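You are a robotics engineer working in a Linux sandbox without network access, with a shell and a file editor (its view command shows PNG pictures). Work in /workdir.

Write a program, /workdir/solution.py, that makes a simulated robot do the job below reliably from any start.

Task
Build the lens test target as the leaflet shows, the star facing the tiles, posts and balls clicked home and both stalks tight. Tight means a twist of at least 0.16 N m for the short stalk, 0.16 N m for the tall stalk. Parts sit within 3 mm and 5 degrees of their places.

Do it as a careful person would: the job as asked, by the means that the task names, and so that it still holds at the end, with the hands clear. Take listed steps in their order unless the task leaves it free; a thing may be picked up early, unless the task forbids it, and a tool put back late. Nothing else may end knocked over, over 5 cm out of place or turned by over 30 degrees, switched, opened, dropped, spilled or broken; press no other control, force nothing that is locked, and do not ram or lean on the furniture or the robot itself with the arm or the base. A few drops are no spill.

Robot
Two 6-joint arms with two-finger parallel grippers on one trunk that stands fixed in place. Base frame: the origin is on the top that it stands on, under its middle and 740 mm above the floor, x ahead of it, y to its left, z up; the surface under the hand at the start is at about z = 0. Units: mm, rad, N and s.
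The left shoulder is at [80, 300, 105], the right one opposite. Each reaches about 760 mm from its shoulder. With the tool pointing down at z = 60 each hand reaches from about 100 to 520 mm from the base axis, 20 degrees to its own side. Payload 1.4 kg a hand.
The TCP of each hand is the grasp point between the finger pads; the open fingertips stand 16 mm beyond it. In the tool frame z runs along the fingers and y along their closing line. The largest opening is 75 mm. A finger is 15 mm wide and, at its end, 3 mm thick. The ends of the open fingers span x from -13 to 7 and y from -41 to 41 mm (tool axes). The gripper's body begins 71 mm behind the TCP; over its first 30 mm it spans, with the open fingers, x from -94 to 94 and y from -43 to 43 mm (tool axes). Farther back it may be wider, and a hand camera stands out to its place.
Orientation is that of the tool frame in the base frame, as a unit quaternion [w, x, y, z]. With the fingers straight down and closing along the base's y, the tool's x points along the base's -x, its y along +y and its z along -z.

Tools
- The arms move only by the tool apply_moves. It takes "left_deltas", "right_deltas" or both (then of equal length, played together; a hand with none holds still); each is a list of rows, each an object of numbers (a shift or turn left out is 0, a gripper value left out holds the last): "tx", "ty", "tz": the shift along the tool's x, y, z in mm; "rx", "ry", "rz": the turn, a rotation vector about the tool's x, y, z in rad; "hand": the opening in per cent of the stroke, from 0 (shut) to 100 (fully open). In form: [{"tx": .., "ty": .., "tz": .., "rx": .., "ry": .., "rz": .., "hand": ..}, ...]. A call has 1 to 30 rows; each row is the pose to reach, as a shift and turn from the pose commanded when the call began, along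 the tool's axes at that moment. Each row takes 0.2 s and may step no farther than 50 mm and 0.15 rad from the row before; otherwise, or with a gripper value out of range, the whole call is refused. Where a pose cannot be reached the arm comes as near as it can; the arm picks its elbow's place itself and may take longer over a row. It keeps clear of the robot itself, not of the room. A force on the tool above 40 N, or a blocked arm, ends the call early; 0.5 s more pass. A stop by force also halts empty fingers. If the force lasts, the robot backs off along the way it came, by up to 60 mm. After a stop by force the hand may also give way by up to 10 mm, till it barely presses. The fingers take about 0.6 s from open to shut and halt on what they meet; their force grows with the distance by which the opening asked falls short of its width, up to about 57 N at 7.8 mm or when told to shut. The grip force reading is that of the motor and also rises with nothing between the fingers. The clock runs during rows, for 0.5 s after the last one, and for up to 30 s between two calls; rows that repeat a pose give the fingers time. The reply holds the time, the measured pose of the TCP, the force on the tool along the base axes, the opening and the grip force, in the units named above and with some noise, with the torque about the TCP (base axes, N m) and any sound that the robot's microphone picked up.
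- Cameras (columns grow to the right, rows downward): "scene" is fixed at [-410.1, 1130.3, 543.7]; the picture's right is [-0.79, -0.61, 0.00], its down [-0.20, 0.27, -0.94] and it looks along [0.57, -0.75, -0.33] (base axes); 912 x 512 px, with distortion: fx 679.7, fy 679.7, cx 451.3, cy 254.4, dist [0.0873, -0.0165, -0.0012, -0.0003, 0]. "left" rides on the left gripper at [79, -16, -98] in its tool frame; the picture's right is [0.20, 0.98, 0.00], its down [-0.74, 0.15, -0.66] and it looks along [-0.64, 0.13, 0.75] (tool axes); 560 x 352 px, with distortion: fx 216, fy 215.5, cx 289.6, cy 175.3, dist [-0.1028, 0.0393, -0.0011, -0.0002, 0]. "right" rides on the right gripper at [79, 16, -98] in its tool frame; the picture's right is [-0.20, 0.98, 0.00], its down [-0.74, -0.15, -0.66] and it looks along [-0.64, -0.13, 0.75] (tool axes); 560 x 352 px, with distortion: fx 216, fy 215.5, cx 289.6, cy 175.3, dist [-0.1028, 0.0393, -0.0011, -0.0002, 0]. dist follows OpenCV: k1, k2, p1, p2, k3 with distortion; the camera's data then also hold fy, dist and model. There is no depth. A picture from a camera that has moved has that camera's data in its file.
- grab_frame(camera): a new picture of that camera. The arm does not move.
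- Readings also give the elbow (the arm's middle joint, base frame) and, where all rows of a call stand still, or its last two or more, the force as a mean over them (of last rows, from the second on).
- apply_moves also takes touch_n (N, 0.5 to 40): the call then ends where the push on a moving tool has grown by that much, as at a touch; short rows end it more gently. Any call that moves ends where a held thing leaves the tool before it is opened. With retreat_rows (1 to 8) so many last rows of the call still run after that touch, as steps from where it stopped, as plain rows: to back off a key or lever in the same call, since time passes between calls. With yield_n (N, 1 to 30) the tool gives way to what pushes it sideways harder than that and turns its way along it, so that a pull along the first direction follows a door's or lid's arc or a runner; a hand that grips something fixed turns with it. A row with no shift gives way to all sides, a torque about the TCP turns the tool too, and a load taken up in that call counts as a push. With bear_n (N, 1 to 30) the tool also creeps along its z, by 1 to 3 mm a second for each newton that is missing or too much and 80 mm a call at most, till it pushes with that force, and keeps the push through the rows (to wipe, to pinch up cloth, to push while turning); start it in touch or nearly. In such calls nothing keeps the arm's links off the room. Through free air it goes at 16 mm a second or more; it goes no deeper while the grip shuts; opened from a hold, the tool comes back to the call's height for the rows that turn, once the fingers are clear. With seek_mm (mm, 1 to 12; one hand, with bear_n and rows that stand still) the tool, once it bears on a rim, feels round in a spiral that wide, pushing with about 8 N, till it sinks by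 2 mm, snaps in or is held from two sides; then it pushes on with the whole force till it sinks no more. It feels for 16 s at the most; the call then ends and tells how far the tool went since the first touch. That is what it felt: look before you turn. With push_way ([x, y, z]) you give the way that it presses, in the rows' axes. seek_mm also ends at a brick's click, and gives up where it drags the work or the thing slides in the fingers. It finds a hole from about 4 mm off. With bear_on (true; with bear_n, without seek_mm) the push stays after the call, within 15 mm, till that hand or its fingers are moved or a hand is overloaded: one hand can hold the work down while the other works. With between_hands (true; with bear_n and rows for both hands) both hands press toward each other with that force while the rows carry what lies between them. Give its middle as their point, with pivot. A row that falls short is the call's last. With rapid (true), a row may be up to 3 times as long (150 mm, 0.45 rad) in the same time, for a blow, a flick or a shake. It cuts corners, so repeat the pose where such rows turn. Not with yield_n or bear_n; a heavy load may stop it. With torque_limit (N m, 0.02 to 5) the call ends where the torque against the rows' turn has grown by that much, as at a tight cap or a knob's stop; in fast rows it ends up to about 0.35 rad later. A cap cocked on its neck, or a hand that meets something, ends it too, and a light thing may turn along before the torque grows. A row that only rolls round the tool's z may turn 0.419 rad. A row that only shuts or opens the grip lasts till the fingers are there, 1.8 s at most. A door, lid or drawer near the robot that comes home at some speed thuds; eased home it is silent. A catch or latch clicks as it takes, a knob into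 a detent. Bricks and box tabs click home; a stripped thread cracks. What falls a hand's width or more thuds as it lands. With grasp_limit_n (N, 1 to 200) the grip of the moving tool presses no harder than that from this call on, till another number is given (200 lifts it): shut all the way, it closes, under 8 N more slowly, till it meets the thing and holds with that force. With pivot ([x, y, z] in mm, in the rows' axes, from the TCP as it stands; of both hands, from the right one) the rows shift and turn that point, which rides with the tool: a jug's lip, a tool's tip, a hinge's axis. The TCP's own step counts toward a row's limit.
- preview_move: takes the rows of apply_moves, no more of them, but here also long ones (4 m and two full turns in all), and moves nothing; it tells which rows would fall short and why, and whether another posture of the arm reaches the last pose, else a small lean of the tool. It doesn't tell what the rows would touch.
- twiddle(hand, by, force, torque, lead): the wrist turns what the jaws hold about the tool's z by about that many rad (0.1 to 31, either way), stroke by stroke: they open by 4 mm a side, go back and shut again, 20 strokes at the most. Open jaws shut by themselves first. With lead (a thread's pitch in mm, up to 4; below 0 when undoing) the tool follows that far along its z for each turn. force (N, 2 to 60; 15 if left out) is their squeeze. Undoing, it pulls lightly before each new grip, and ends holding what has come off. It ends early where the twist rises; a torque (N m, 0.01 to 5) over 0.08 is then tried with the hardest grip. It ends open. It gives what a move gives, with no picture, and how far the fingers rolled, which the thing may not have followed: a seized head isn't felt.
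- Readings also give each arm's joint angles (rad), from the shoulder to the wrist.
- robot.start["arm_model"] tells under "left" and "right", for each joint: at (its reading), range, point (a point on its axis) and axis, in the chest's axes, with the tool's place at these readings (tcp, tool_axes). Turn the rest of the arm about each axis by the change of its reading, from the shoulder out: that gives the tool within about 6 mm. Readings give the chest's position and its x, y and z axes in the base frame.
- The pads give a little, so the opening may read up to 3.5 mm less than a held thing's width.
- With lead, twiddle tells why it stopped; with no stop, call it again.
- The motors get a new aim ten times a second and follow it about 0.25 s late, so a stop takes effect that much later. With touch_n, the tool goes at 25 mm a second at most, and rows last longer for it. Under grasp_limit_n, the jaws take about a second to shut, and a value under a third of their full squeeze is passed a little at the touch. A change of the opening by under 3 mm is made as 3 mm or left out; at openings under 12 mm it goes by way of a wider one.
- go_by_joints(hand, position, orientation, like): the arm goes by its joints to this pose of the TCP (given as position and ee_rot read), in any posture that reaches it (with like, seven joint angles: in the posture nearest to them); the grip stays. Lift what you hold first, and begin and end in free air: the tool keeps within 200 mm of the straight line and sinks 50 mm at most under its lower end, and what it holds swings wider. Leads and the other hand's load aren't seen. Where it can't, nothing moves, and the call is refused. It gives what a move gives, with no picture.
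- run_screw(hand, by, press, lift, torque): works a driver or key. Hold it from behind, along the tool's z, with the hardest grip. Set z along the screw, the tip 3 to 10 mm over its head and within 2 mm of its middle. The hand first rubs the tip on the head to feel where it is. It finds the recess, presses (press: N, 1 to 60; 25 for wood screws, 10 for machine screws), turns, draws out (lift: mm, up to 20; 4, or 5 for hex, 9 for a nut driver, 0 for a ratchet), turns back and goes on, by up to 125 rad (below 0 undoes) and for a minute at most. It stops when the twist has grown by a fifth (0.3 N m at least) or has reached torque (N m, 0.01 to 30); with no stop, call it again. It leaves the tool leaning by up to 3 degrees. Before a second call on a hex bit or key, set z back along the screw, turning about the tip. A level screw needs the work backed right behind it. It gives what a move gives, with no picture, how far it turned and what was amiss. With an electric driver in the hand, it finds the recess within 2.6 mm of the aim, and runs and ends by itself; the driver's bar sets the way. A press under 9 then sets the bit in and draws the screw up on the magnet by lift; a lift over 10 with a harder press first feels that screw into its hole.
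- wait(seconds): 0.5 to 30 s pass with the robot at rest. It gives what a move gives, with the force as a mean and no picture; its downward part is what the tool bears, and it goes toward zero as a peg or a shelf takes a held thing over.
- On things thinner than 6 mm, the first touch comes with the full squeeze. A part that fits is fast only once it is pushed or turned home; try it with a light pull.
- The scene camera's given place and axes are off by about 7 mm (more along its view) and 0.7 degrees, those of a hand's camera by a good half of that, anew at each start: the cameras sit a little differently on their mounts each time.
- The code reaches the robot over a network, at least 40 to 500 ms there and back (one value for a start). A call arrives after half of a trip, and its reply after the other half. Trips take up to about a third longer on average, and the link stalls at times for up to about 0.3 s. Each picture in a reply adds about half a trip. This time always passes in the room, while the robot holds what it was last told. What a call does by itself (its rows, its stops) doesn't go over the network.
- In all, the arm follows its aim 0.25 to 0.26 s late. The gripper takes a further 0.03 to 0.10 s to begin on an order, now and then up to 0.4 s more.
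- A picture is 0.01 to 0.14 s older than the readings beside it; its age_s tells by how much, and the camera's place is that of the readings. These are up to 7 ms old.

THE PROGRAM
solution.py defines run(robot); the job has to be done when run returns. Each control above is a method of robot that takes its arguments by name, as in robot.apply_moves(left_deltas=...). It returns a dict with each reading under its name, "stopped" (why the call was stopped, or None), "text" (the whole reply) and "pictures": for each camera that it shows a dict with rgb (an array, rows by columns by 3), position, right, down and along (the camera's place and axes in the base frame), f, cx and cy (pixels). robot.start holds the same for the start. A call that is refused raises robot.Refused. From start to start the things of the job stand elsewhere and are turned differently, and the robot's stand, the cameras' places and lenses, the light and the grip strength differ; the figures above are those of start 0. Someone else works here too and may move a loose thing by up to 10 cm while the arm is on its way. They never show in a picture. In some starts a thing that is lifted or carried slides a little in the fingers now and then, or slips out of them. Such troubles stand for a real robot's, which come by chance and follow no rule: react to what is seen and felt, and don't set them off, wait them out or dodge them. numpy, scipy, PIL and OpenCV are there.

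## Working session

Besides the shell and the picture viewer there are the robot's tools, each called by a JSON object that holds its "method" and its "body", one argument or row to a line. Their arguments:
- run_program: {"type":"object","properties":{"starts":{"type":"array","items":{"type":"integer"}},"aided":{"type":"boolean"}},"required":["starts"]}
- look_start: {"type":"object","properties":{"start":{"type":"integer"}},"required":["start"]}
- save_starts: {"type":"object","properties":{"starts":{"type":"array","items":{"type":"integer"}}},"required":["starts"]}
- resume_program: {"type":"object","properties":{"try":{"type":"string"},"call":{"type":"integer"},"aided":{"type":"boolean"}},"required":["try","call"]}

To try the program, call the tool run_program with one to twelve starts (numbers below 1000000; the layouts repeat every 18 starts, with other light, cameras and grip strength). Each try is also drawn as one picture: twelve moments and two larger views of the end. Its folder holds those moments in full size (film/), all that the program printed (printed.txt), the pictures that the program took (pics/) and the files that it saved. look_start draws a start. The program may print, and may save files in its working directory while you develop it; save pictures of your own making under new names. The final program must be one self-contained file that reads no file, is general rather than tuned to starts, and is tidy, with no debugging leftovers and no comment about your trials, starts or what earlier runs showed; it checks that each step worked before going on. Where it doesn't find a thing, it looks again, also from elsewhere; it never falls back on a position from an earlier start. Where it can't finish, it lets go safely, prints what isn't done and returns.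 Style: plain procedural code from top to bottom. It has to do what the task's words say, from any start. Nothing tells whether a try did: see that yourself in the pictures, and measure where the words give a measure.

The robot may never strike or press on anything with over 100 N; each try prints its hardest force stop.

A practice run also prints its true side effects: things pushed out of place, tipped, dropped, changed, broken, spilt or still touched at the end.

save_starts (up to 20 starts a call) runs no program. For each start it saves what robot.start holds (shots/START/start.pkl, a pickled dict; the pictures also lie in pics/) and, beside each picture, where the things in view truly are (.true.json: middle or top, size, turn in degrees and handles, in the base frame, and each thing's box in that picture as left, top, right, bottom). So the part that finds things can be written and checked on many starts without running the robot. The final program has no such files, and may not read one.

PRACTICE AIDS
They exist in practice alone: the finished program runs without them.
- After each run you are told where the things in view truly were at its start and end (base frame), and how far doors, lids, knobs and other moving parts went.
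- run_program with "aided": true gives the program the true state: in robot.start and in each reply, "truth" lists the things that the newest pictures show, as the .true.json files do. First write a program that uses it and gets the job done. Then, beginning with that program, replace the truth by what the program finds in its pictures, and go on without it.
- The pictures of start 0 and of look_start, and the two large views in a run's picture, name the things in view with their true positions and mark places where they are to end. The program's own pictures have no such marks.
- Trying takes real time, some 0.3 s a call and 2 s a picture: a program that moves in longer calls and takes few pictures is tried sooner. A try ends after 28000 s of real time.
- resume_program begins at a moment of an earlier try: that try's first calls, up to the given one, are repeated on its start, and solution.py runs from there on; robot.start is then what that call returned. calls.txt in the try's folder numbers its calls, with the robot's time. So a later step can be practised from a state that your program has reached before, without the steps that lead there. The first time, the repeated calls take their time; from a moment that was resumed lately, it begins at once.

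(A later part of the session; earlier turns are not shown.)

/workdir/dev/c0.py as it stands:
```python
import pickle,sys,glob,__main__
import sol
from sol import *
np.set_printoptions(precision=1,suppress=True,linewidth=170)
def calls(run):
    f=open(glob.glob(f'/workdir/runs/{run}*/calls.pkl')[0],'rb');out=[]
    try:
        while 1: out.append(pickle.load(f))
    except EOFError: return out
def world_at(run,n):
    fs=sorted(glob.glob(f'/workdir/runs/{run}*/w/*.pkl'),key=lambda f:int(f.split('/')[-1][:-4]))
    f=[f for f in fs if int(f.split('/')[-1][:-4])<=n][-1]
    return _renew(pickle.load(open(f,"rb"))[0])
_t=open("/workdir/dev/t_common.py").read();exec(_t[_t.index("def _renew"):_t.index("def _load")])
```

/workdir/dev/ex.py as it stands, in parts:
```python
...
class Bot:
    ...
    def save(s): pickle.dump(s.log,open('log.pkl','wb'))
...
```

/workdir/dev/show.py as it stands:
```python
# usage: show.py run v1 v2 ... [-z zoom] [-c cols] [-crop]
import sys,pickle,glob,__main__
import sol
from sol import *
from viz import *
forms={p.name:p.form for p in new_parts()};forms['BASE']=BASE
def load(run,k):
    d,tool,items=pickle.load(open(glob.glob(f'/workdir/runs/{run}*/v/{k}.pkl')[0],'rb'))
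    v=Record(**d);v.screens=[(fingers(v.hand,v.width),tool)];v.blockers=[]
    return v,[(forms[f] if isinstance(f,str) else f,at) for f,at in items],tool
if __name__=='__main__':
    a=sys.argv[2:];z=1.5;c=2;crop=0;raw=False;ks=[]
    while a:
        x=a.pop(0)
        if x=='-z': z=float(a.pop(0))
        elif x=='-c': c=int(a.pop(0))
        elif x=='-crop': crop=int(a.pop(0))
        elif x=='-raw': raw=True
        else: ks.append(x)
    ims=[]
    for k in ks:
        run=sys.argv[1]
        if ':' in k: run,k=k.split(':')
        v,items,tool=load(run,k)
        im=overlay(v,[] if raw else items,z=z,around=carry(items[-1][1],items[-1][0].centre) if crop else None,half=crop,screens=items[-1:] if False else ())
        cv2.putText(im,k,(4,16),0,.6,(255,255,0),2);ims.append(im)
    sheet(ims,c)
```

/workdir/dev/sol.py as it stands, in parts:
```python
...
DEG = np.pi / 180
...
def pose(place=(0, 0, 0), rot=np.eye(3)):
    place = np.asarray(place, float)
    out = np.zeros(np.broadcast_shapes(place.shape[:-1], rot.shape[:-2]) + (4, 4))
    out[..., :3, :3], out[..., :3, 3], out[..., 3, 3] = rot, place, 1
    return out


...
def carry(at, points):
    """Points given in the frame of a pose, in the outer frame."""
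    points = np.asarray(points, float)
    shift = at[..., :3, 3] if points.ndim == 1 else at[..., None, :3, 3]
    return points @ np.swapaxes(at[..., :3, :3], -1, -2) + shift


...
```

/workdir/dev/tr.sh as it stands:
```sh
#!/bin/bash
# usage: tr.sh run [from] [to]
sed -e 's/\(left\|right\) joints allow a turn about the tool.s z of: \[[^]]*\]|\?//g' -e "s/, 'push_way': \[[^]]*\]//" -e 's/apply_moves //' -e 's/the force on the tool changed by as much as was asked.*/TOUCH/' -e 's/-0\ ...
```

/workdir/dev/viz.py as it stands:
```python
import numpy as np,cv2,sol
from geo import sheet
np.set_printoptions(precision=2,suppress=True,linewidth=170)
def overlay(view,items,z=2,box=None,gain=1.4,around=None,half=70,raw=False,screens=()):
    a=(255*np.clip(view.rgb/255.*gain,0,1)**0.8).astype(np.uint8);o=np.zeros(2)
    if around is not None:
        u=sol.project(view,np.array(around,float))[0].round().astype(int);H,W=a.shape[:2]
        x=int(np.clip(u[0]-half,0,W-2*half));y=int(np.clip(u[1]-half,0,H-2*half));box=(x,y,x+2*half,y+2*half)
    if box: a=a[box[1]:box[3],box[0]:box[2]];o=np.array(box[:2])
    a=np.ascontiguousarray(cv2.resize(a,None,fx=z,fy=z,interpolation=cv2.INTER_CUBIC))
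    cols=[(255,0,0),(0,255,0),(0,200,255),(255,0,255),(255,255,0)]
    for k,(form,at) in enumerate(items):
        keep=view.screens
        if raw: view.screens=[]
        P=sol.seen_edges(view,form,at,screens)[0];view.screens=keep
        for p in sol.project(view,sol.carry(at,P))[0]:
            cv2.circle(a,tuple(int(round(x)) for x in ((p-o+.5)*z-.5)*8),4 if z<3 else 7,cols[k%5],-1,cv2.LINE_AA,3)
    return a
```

View /tmp/a.png

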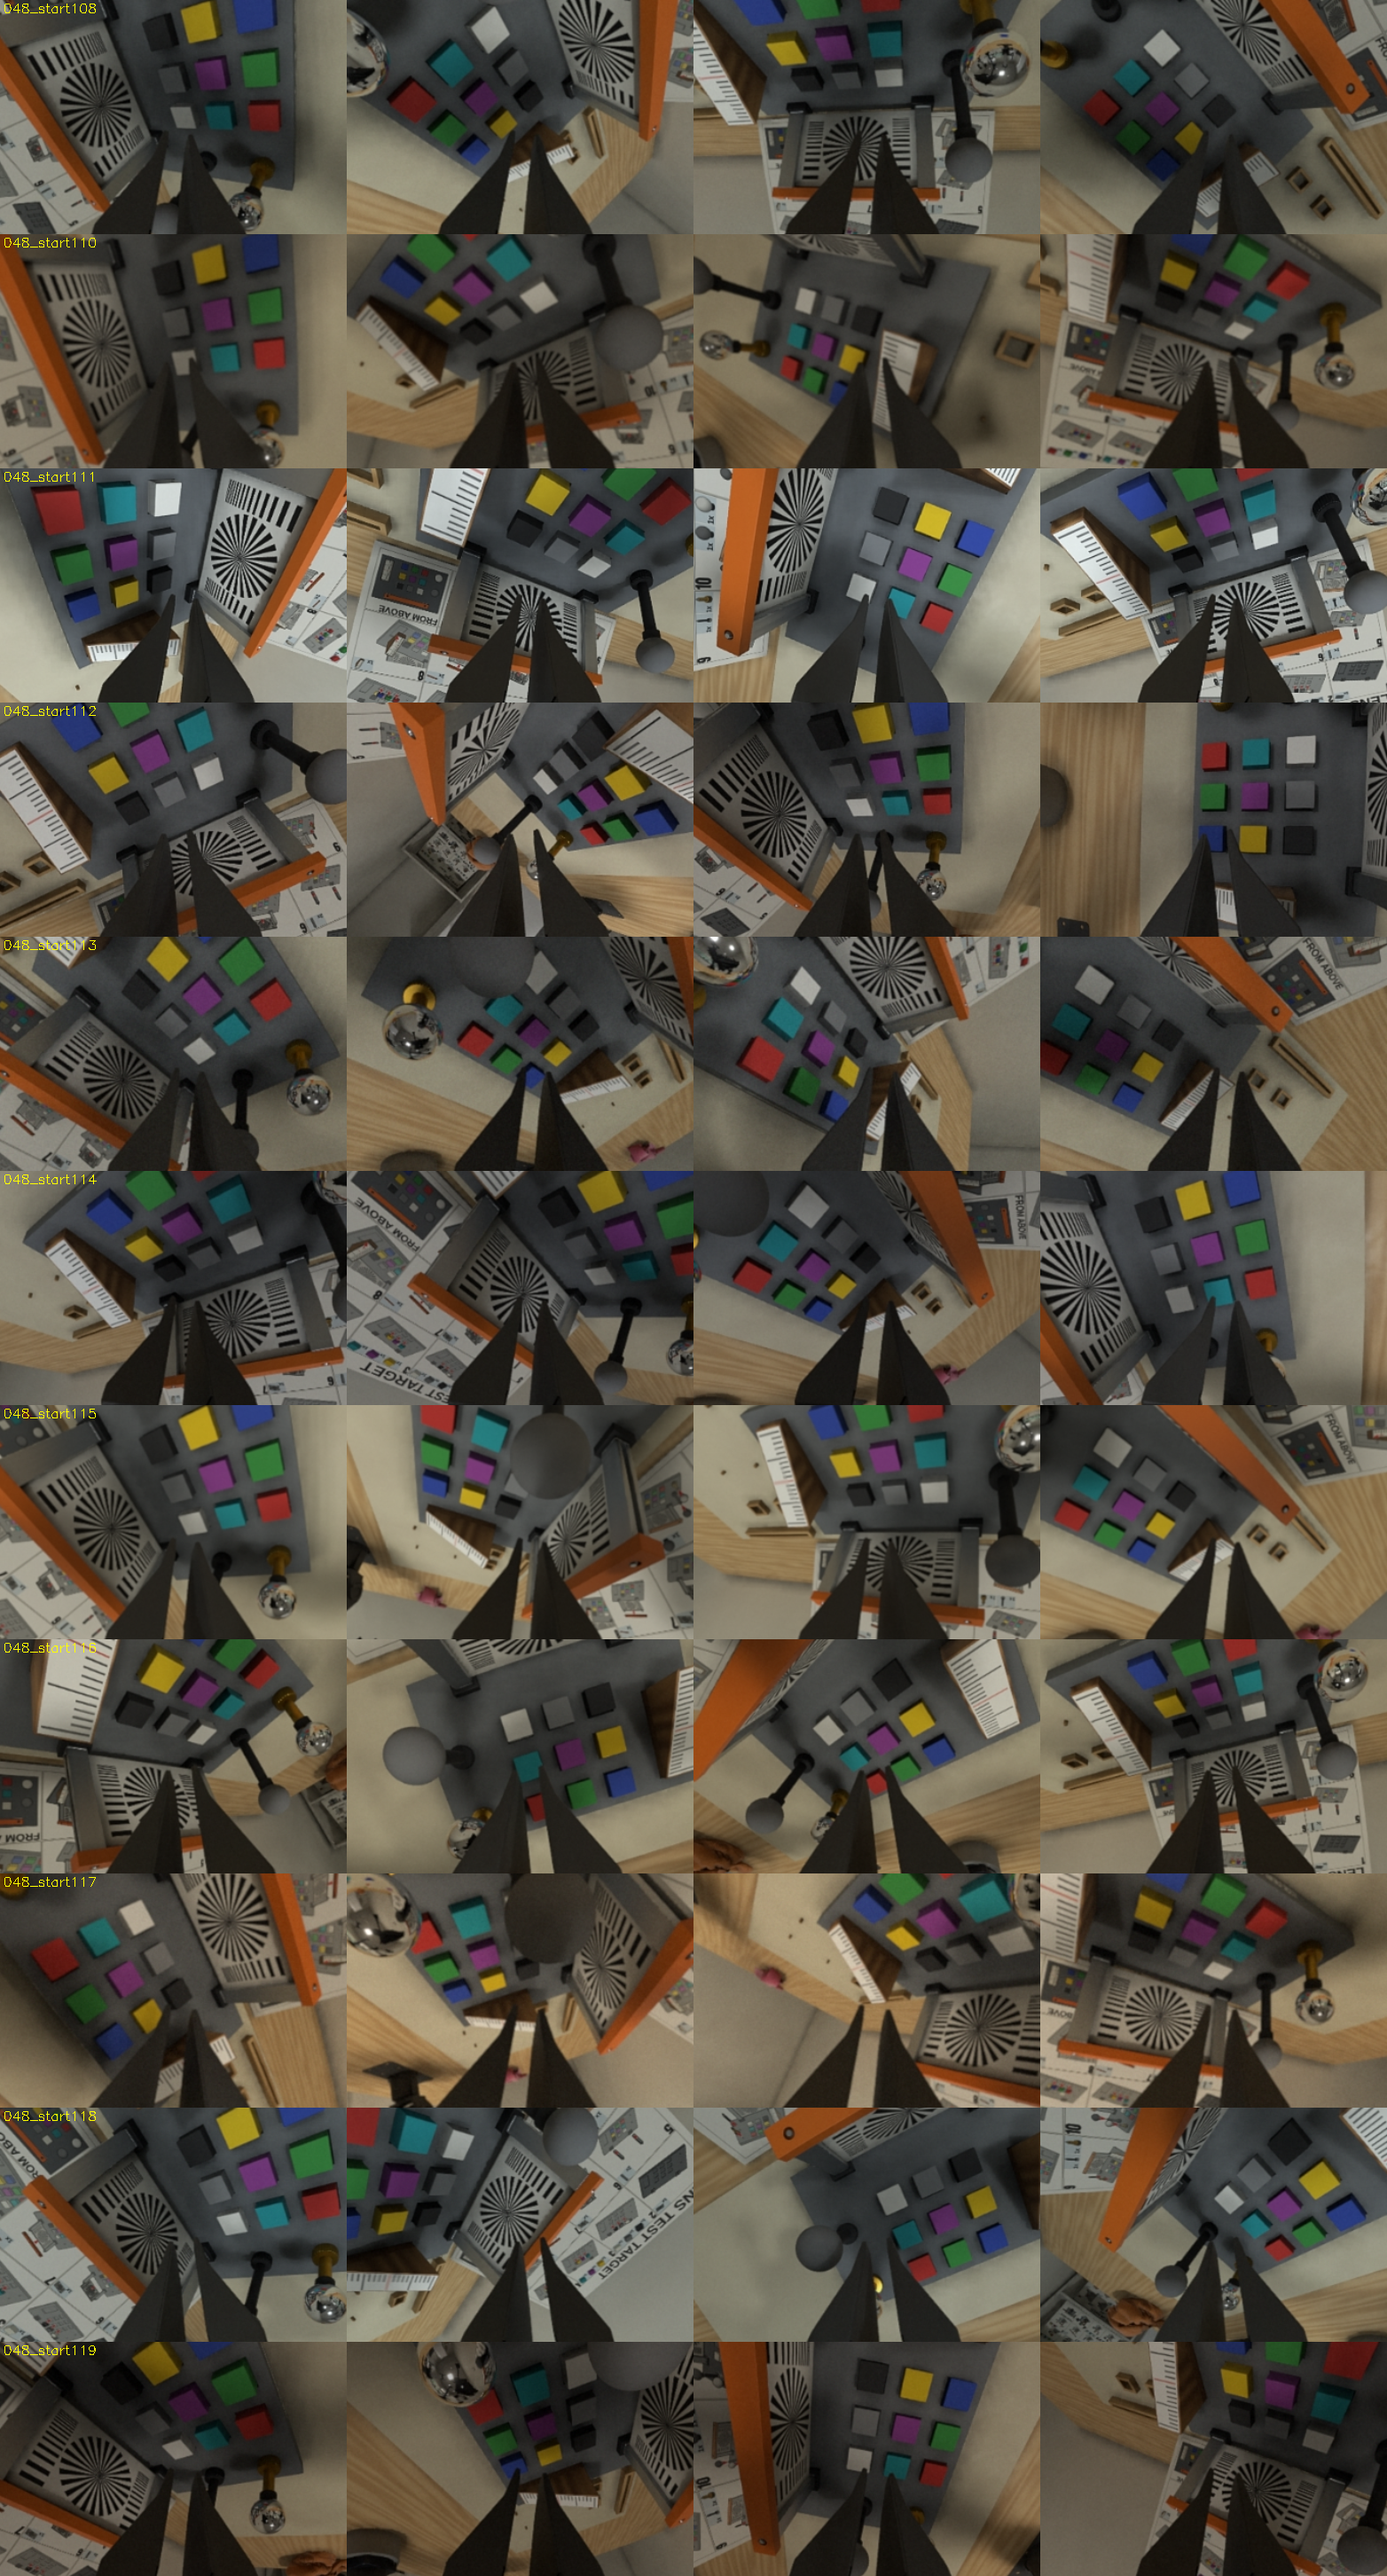

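```bash
cd /workdir/dev; W=175 ./tr.sh 048_start110 296 327 | grep -v "settle\|creep"; echo; W=175 ./tr.sh 048_start111 826 905 | grep -v "settle\|creep" | head -70
```

```text
297 base 0.70 151 [0.2 -0.3 -0.5 0 -0.1 0.1] <v63>
297 base 0.68 419 [1.9 2.0 -1.3 0.3 0.1 0.4] <v64>
297 far 0.58 [-0.5 -0.2 -19.5 0 2.2 -0.9]
297 in hand 0.68 169 [0.6 -0.1 -2.2 0.3 1.8 -1.1] free 0.69 [0.5 -0.1 -2.3 0.4 1.9 -1.0] <v65>
297 witness <v66>
302 over [-0.1 0.8 4.7 0.1 -0.4 0.1] F [0.8 0.2 -0.4] -> 4.70
303 over [-0.3 0.5 1.0 -0.3 -0.2 0.2] F [4.2 -1.4 7.3] -> 2.83
304   press 5 [-1.2 0.8 6.3] joints off [1.0 -8.6 3.7 -3.2 -2.4 1.1] trim [3.2 2.4 -1.1] lead 7.13
305   press 10 [2.0 0.2 13.5] joints off [2.7 -3.7 -6.3 2.7 -4.8 -0.5] trim [0.6 7.1 -0.6] lead 14.81
306    > {} F [1.4 -1.4 16.6] w 19.40 heard: snap
306   press 14 [1.4 -1.4 16.6] joints off [3.3 -2.5 -7.0 1.2 -2.3 -1.2] trim [-0.7 9.5 0.6] lead 19.88
309 == saved left post
309 PLAN left post right 0.28 direct [-1.7 0 72.6] [0.3 0 -1.0]
311 get clear 2
314 spot left post 0.15 0.43 [0.8 3.8 0.5 2.2 -0.2 -0.3] <v67>
316    > {'touch_n': 12} F [-0.1 -0.3 2.2] w 35.40 
319 far 0.63 [-3.4 -1.0 -22.8 -0.7 3.4 -0.1]
319 in hand 0.30 84 [-0.3 -1.2 -0.1 -0.7 0.2 -0.1] free 0.63 [-3.4 -1.0 -22.8 -0.7 3.4 -0.1] <v68>
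319 SLID
319 travel right 2
326 base 0.63 281 [-19.2 -5.5 0.7 0.3 0 -2.4] <v69>
326 base 0.29 402 [-1.9 1.2 6.3 -0.6 0.2 -0.6] <v70>
326 BASE MOVED [-19.2 -5.5 0.7 0.3 0 -2.4]
326 far 0.56 [-0.7 -0.7 -19.7 -0.3 -0.4 -1.3]
326 in hand 0.66 222 [-1.0 -0.3 -0.8 -0.2 -0.1 -1.4] free 0.66 [-0.8 -0.3 -1.6 -0.2 -0.3 -1.3] <v71>
326 witness <v72>

826 spot grey ball 0.12 0.76 [2.5 -2.3 -0.8 -0.5 -2.0 4.6] <v187>
826 TROUBLE grey ball the grey ball is not where it was
826 == saved grey ball
835 FIND grey ball last 4 00 False
844 FIND grey ball hint 4 0.53 [149.6 -65.2 16.6]
844 PLAN grey ball right 4.32 direct [-4.1 0 26.8] [0.9 0 -0.3]
846 spot grey ball 0.12 0.74 [-1.5 -1.0 0 0.2 0.1 -1.5] <v188>
848    > {'touch_n': 12} F [-0.5 -1.1 1.8] w 53.40 
852 far 0.78 [-1.1 2.2 10.2 -22.5 1.6 -2.8]
852 in hand 0.61 59 [-0.3 0.8 0.2 0 0 -0.4] free 0.77 [-1.1 2.2 10.2 -22.3 2.8 -2.9] <v189>
856 base 0.74 128 [-0.5 0 -0.5 0 0 -0.5] <v190>
856 base 0.72 442 [0.1 -1.0 0 -0.1 0 -0.2] <v191>
856 far 0.77 [-6.8 -6.2 2.5 -15.0 17.0 -0.7]
856 in hand 0.59 107 [-0.4 -0.1 0.5 -1.6 2.9 -0.1] free 0.77 [-6.8 -6.2 2.5 -14.8 17.1 -0.2] <v192>
856 SLID
856 witness <v193>
861 over [1.2 2.9 17.1 2.6 -1.6 0.1] F [-2.4 -4.1 11.9] -> 28.95
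861 over [1.2 2.9 17.1 2.6 -1.6 0.1] F [-2.4 -4.1 11.9] -> 28.95
864 base 0.70 102 [-1.4 -1.2 1.2 -0.3 0.2 -0.4] <v194>
864 base 0.71 401 [0.1 -0.8 -0.1 -0.1 0 -0.1] <v195>
864 far 0.73 [13.2 12.9 7.6 30.4 -32.2 1.8]
864 in hand 0.85 111 [-0.1 0 -0.1 0.1 0 0] free 0.85 [-0.1 0 -0.1 0.1 0 0] <v196>
864 witness <v197>
869 over [1.1 2.3 15.6 2.7 -1.4 0.1] F [-3.5 -6.3 9.3] -> 24.33
869 over [1.1 2.3 15.6 2.7 -1.4 0.1] F [-3.5 -6.3 9.3] -> 24.33
872 base 0.70 104 [-1.4 -0.4 0.9 -0.2 0.1 -0.4] <v198>
872 base 0.70 402 [0.3 -0.6 -0.1 0 0 -0.1] <v199>
872 far 0.68 [13.2 12.9 7.4 30.4 -32.0 1.6]
872 in hand 0.84 110 [-0.1 -0.1 -0.1 0 0.1 0] free 0.84 [-0.1 -0.1 -0.1 0 0.1 0] <v200>
872 witness <v201>
877 over [0.8 1.7 15.9 2.7 -1.2 -0.1] F [-4.5 -9.7 10.6] -> 26.15
877 over [0.9 1.1 15.9 2.7 -1.2 -0.2] F [-4.5 -9.7 10.6] -> 26.15
880 base 0.78 102 [-1.2 0.6 0.5 0.1 0.1 -0.4] <v202>
880 base 0.71 409 [0.3 -0.6 0.1 -0.1 0 -0.1] <v203>
880 far 0.71 [13.8 13.2 8.1 31.1 -33.5 1.7]
880 in hand 0.83 109 [0.1 0.2 0 0.3 -0.2 0] free 0.84 [0.1 0.2 0 0.3 -0.1 0.3] <v204>
880 witness <v205>
885 over [1.3 3.0 15.7 3.0 -1.3 -0.2] F [-5.4 -9.3 10.0] -> 25.24
885 over [1.8 3.7 15.7 3.0 -1.3 -0.7] F [-5.4 -9.3 10.0] -> 25.24
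888 base 0.77 105 [-0.9 0.1 0.7 0.1 0 -0.4] <v206>
888 base 0.70 404 [0.7 -0.6 -0.2 -0.1 0 -0.1] <v207>
888 far 0.70 [14.1 13.5 8.1 31.7 -33.9 1.4]
888 in hand 0.82 110 [0.1 0.1 0 0.2 -0.1 0] free 0.82 [0.1 0.1 0 0.2 0 0.3] <v208>
888 witness <v209>
893 over [1.0 1.7 16.7 2.7 -1.7 0] F [-0.4 -1.5 7.9] -> 23.74
893 over [-0.1 1.5 16.7 2.7 -1.7 0.4] F [-0.4 -1.5 7.9] -> 23.74
896 base 0.68 97 [-2.0 -0.8 1.1 -0.3 0.1 -0.5] <v210>
896 base 0.70 407 [0.4 -0.2 0 0 0 -0.1] <v211>
896 far 0.67 [13.3 12.9 8.0 31.1 -33.2 1.5]
896 in hand 0.85 110 [-0.3 -0.2 -0.3 0.1 0.1 0] free 0.85 [-0.3 -0.2 -0.3 0.1 0.1 0.3] <v212>
896 witness <v213>
901 over [1.9 2.9 15.3 2.7 -1.2 -0.2] F [-1.0 -3.2 7.4] -> 21.82
901 over [2.9 2.3 15.3 2.7 -1.2 0.5] F [-1.0 -3.2 7.4] -> 21.82
905 base 0.70 96 [-1.1 -0.6 0.5 -0.1 0.2 -0.4] <v214>
905 base 0.79 397 [0.4 -0.3 -0.3 0 0 0] <v215>
905 far 0.68 [14.7 14.0 10.0 34.4 -37.2 0.8]
905 in hand 0.75 129 [-0.2 -0.1 -0.1 -0.1 0 0] free 0.75 [-0.2 -0.1 -0.1 -0.1 0 0.4] <v216>
905 witness <v217>
```

```bash
cd /workdir/dev; python3 show.py 048_start110 67 68 69 70 -z 3 -crop 66 -c 4; cp /tmp/a.png /tmp/b1.png; python3 show.py 048_start111 196 197 216 217 -z 3 -crop 66 -c 4; python3 -c "
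from PIL import Image
a,b=Image.open('/tmp/b1.png'),Image.open('/tmp/a.png');c=Image.new('RGB',(max(a.width,b.width),a.height+b.height));c.paste(a,(0,0));c.paste(b,(0,a.height));c.save('/tmp/a.png')"; python3 - <<'E'
from c0 import *
for n,k,kw,r in calls('048_start110'):
    if 314<=n<=325 and 'right_position' in r and k!='grab_frame': print(n,k,np.array(r['right_position']),np.array(r['right_force']),r['right_width'],len(kw.get('right_deltas',[])),r['stopped'])
E
```

```text
315 apply_moves [ 408.2 -469.2  101.3] [-2.5  2.  -0.3] 35.4 2 None
316 apply_moves [ 417.3 -468.9   82.6] [-0.1 -0.3  2.2] 35.4 5 None
317 apply_moves [ 417.9 -468.3   81.7] [-0.4  0.1  2.5] 19.6 1 None
318 apply_moves [ 418.4 -468.6  105.3] [-2.2  1.5 -2.6] 19.6 3 None
320 apply_moves [ 417.8 -465.4  177.8] [-2.7  0.8 -1.2] 19.6 14 None
321 apply_moves [ 461.9 -186.1  216.4] [0.8 0.  0.7] 19.6 15 None
322 apply_moves [ 457.4 -187.7  144.3] [5.9 1.9 1.9] 19.6 5 None
323 apply_moves [ 457.2 -187.8  144.3] [4.5 1.  1.4] 19.6 0 None
324 apply_moves [ 457.1 -187.9  144.3] [2.9 1.6 1.5] 19.6 0 None
```

View /tmp/a.png

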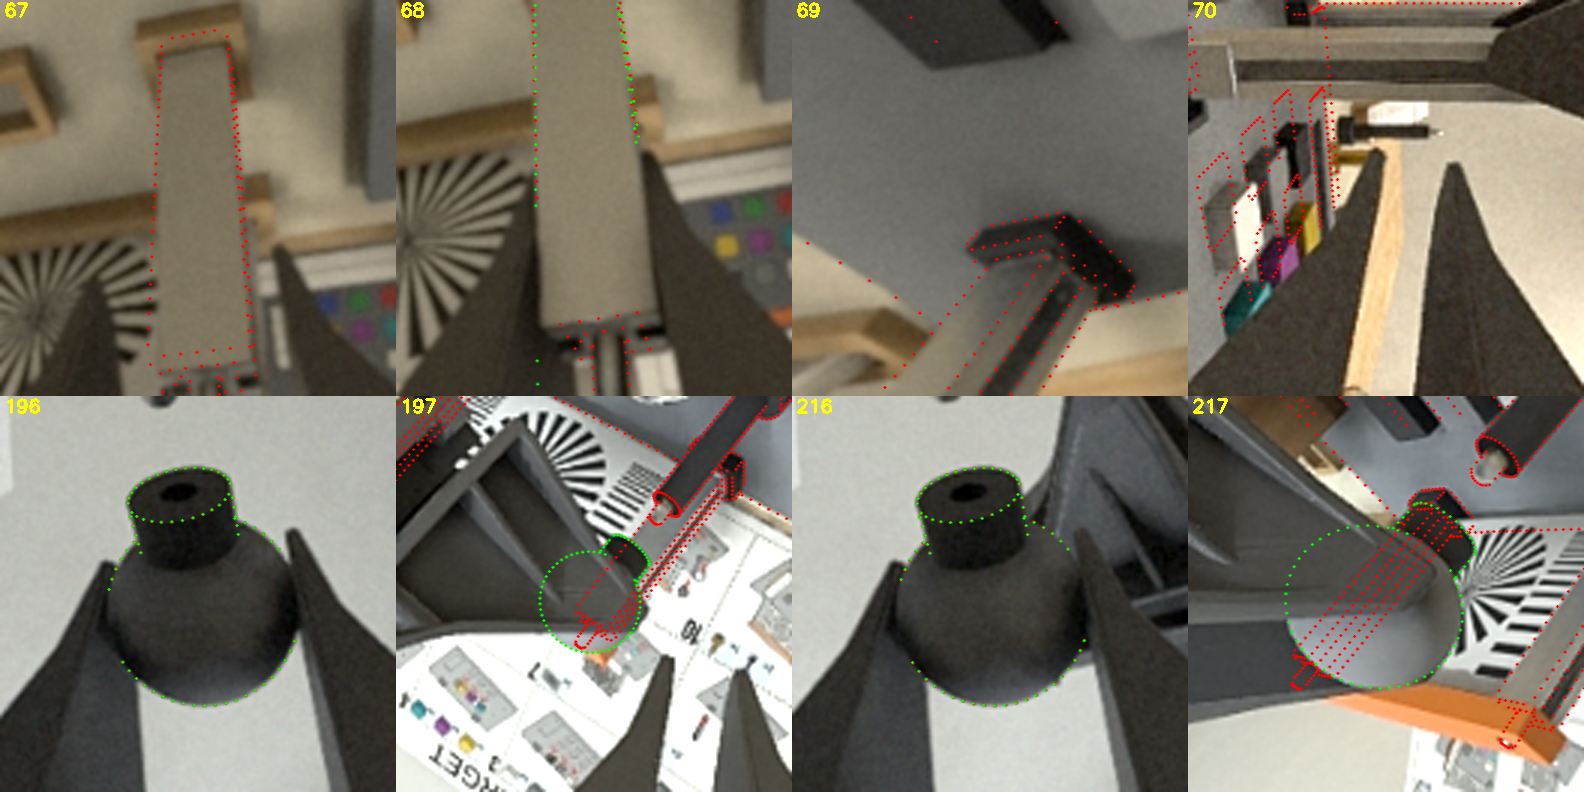

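```bash
cd /workdir/dev; python3 - <<'E'
from c0 import *
C=calls('048_start110');prev=None
for n,k,kw,r in C:
    if n==320:
        at=pose(prev['right_position'],Rotation.from_quat(np.roll(prev['right_ee_rot'],-1)).as_matrix())
        for row in kw['right_deltas']: print(carry(at,[row['tx'],row['ty'],row['tz']]),np.array([row['rx'],row['ry'],row['rz']])/DEG)
    if 'right_position' in r: prev=r
E
grep "spot star\|spot rail\|spot ramp" ../runs/048_start110/trace.txt;  W=175 ./tr.sh 048_start111 980 1107 | grep -v "settle\|creep\|far\|witness\|base 0" | awk 'NR<8 || NR>28'; cat ../src/55_clearance.py | sed -n 1,52p
```

```text
[ 417.3 -466.9  104. ] [-1.7 -0.2  2.8]
[ 415.1 -463.6  102.9] [-4.9 -0.6  8.4]
[ 412.6 -460.5  104.1] [-8.5 -1.  14.6]
[ 409.8 -458.2  108.2] [-12.   -1.3  20.9]
[ 406.4 -457.1  116.2] [-15.5  -1.7  27.2]
[ 400.5 -458.   131.7] [-18.7  -2.4  33.6]
[ 387.7 -462.5  159.3] [-19.3  -4.   36.5]
[ 373.8 -467.6  182.7] [-15.   -5.1  31.5]
[ 367.8 -471.2  193.1] [-10.9  -5.2  25.6]
[ 366.5 -474.4  199.4] [-7.2 -4.7 19.5]
[ 370.8 -477.   201.9] [-3.8 -3.8 13.2]
[ 384.2 -477.5  198.1] [-1.  -2.4  6.6]
[ 407.8 -472.5  183.8] [ 0.1 -0.7  1.4]
[ 418.6 -468.6  175.3] [-0.  0.  0.]
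344 spot star chart 0.18 0.81 [0.4 0.2 -0.8 -0.2 -2.2 -0.1] <v73>
357 spot star chart 0.20 0.46 [1.0 0.0 1.8 1.1 1.0 -0.8] <v76>
394 spot rail 0.07 0.34 [0.6 0.3 0.0 -0.0 -0.0 -4.8] <v90>
405 spot rail 0.35 0.58 [1.1 2.3 -0.1 0.1 -1.0 0.3] <v91>
415 spot rail 0.32 0.89 [1.3 -0.8 1.7 1.2 0.7 0.8] <v94>
445 spot ramp 0.28 0.56 [-5.7 -1.3 0.1 0.4 0.7 -1.2] <v107>
447 spot ramp 0.36 0.71 [-0.4 -1.0 -1.5 -0.1 -0.1 -0.0] <v108>
983 over [1.0 2.5 16.4 2.7 -1.3 0.1] F [-2.5 -5.4 9.2] -> 24.96
983 over [0.7 0.3 16.4 2.7 -1.3 0.6] F [-2.5 -5.4 9.2] -> 24.96
984 TROUBLE grey ball the grey ball does not go in
984 == saved grey ball
988 in hand 0.70 73 [0.1 0.3 0.1 0 0 -0.1] free 0.70 [0.2 0.5 0.3 0.1 0.1 -0.3] <v254>
990 over [-1.4 0.8 -0.7 0.2 0 -0.3] F [2.0 0 5.5] -> -0.28
993 == saved grey ball
1037 in hand 0.80 101 [-0.4 -0.4 0 -0.4 -0.4 0] free 0.81 [-0.5 -2.8 -0.1 -5.7 -0.1 -0.2] <v270>
1042 over [-7.2 -7.2 4.4 -2.4 0.7 0.6] F [-6.1 -0.5 -3.6] -> 4.40
1043 over [-5.3 -5.3 0.7 -1.6 0.7 0.4] F [-6.1 -1.0 -2.8] -> 0.72
1044   press 5 [-5.3 -1.6 -1.2] joints off [4.2 0.7 0.4 7.2 -15.4 0.3] trim [-7.2 15.4 -0.3] lead 9.13
1045   press 10 [3.9 -0.5 9.9] joints off [2.4 -4.8 5.7 0.8 -11.6 2.6] trim [-8.0 27.0 -2.9] lead 21.17
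1048 BASE MOVED [2.8 2.3 0.5 0 0 -1.1]
1048 in hand 0.77 103 [-0.1 -0.3 -0.4 0.1 -0.7 0] free 0.78 [0.5 -2.5 -0.2 -4.8 -1.8 2.2] <v274>
1048 foot [4.3 3.9 4.2 4.7] [8.8 5.0]
1048 over [-3.7 -3.2 2.2 -0.6 0.5 0.5] F [-1.1 0.3 -2.0] -> 2.23
1051 in hand 0.89 103 [0 -0.2 -0.5 0.3 -0.6 0] free 0.89 [0.1 0.5 -0.5 1.7 -0.8 0] <v278>
1051 TROUBLE grey ball the left arm does not reach there
1051 == saved grey ball
1055 in hand 0.89 45 [-0.2 -0.3 -0.5 0.1 -0.2 0] free 0.91 [0 0.4 -0.7 1.7 -0.3 0] <v280>
1057 over [0.3 -1.7 1.8 -0.4 -0.1 0.1] F [1.0 0.5 7.7] -> 2.93
1060 == saved grey ball
1060 PLAN grey ball left 0.11 direct [-2.3 0 29.8] [0.3 0 -0.9]
1062 spot grey ball 0.15 0.97 [1.1 -5.2 0.5 -0.2 0.2 0] <v281>
1065    > {'touch_n': 12} F [4.6 0.6 0.8] w 53.70 
1068 in hand 0.96 59 [0.0 0.1 0.3 -0.1 0.2 0] free 0.96 [0 0.1 0.2 -0.5 0.8 0] <v282>
1072 in hand 0.93 101 [0 0 -0.1 -0.1 0.3 0] free 0.93 [0 0 -0.1 -0.1 0.3 0] <v285>
1077 over [-0.2 0.3 2.2 0 -0.1 0.2] F [3.8 -0.1 5.1] -> 3.09
1078 over [-0.2 0.1 1.3 -0.1 -0.3 0.2] F [3.0 -1.0 9.7] -> 3.48
1079   press 5 [-4.7 1.5 7.5] joints off [-1.9 -8.0 3.0 -6.2 -0.2 0] trim [6.2 0.2 0] lead 6.30
1080   press 10 [-3.2 0.5 13.9] joints off [-0.3 -6.0 -3.6 -1.1 2.5 4.4] trim [7.3 -2.3 -4.4] lead 13.83
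1083 in hand 0.83 100 [-0.3 0.1 -0.1 0.3 1.1 0] free 0.83 [-0.4 0.1 -0.1 0.4 1.2 0] <v289>
1083 foot [1.7 1.9 2.1 1.9] [0.0 0]
1087 seated grey ball 0.84 137 free 0.84 <v293>
1087 miss grey ball [0.1 0 2.0 0.1 0.6 0]
1087 approach left 0.21 [0.3 -0.1 -0.9]
1088 get clear 1
1095   press 4 [-4.1 -0.9 7.0] joints off [0.8 -3.0 -8.8 3.7 -2.7 -4.5] trim [-3.7 2.7 4.5] lead 4.83
1096   press 8 [-1.6 -0.4 13.3] joints off [3.9 -3.0 -10.6 4.1 -5.1 -5.5] trim [-7.8 7.8 9.9] lead 8.93
1097    > {} F [0.4 -1.5 17.3] w 12.00 heard: snap
1097   press 12 [0.4 -1.5 17.3] joints off [0.8 -2.7 -9.9 3.6 -0.9 0.6] trim [-11.4 8.7 9.4] lead 12.98
1106 seated black tile 0.88 198 free 0.86 <v299>
1106 miss black tile [0.5 0.1 -0.1 0.4 -0.5 -0.2]
1106 seated grey tile 0.90 194 free 0.90 <v300>
1106 miss grey tile [0.2 -0.6 -0.2 -0.1 -0.2 -0.4]
1106 seated white tile 0.93 186 free 0.91 <v301>
1106 miss white tile [0.5 0 -0.2 -0.4 -0.8 -0.3]
1106 seated yellow tile 0.93 209 free 0.89 <v302>
1106 miss yellow tile [0.1 -0.6 0.1 -0.1 -0.3 0]
1106 seated purple tile 0.88 197 free 0.87 <v303>
1106 miss purple tile [0.3 -0.2 -0.1 -0.1 -0.1 -0.4]
1106 seated teal tile 0.91 189 free 0.90 <v304>
1106 miss teal tile [-0.4 -0.5 -0.2 -0.1 -0.4 -0.1]
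1106 seated blue tile 0.96 155 free 0.93 <v305>
1106 miss blue tile [-0.3 -0.2 0 0.3 -0.4 0.4]
1106 seated green tile 0.90 186 free 0.87 <v306>
1106 miss green tile [0.2 -0.2 -0.1 0.1 -0.2 -0.1]
1106 seated red tile 0.90 173 free 0.87 <v307>
1106 miss red tile [-0.1 -0.6 -0.2 -0.3 -0.5 -0.2]
1106 seated star chart 0.93 1174 <v308>
1106 miss star chart [-0.5 -0.5 0.5 -0.1 -0.4 -0.2]
1106 seated rail 0.92 569 free 0.83 <v309>
1106 miss rail [-1.1 -0.6 0.6 -0.1 -0.6 -0.2]
1106 seated ramp 0.76 626 free 0.71 <v310>
1106 miss ramp [0.5 -0.2 -0.8 1.2 1.2 0.2]
1107 == saved end


# ---------------------------------------------------------------- keeping clear

def finger_spheres():
    spheres = []
    for z in (14, 8, 1, -6, -13, -22, -32, -43, -54, -65):
        back, outer = 0.884 * z - 19.8, np.interp(z, (-54, -12, 15), (25.2, 7.5, 2.7))
        for x in np.linspace(6, back, 2 + int(-back / 14)):
            spheres += [(x, y, z, np.interp(z, (-50, 0), (3.5, 1))) for y in (0, outer)]
    return np.array(spheres)


FINGER_SPHERES = finger_spheres()
BODY_SPHERES = np.array([(x, y, z, 11) for x in (-1, -22, -44, -66, -85) for y in (-36, -18, 0, 18, 36) for z in (-75,)]
                        + [(x, y, -90, 14) for x in (-14, -76) for y in (-32, 0, 32)]
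                        + [(-44, 0, z, 36) for z in (-110, -140, -170)]
                        + [(x, 0, z, 15) for x, z in ((0, -130), (22, -125), (44, -118), (62, -112))], float)
PEDESTAL = shape([drum([(0, 45), (135, 45)]),
                  solid(np.vstack([oblong(0, 0, z, 84, 214) for z in (0, 8)] + [ring(45, 75, count=8)]), spacing=500)])
# The robot halts a hand that would, with its fingers fully open, reach into this zone round a pedestal.
KEEP_OFF = shape([globe(y * EY + 38 * EZ, 40) for y in np.linspace(-73, 73, 11)] + [globe(106 * EZ, 50)])
POLE = shape([drum([(0, 52), (75, 52)]), solid(np.vstack([ring(30, 70, count=8), ring(30, 900, (-120, 0), 8)]), spacing=500)])


def hand_spheres(hand, width, load=None):
    """Rows of centre and radius that cover the gripper and its load (a shape and its pose), in the tool frame."""
    finger = FINGER_SPHERES + [0, width / 2, 0, 0]
    spheres = [finger, finger * [1, -1, 1, 1], BODY_SPHERES, [(84, -16 * SIDE[hand], -105, 24)]]
    return np.vstack(spheres + ([] if load is None else [part_spheres(*load)]))


def part_spheres(form, at):
    cells = np.unique(np.floor(form.point / 9 + 0.01), axis=0, return_index=True)[1]
    spheres = np.vstack([np.c_[form.point, form.bevel][cells]] + [np.r_[s.corners[0], s.bevel] for s in form.solids if s.ball])
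    return np.c_[carry(at, spheres[:, :3]), spheres[:, 3]]


LINK_RADII = np.array([44, 44, 50, 46, 40, 36, 36, 36, 40, 36, 38])
# The robot halts an arm that comes about this near to the other one.
BERTH = 35.0


def link_centres(hand, joints):
    """The centres of spheres that cover the upper arm, the cranked forearm and the motor that stands out from the wrist."""
    _, points, axes = arm_chain(hand, joints)
    shoulder, elbow, knuckle, wrist = (points[..., index:index + 1, :] for index in range(1, 5))
    crank, shares = np.cross(unit(knuckle - elbow), axes[..., 2:3, :]), np.linspace(0.05, 1, 6)[:, None]
    return np.concatenate([shoulder + (elbow - shoulder) * [[0.5], [0.75], [1]],
                           elbow + (knuckle - elbow) * shares + 58 * crank * (1 - shares),
                           wrist + (knuckle - wrist) * [[0.5], [0]] + axes[..., 4:5, :] * [[35], [58]]], -2)
```

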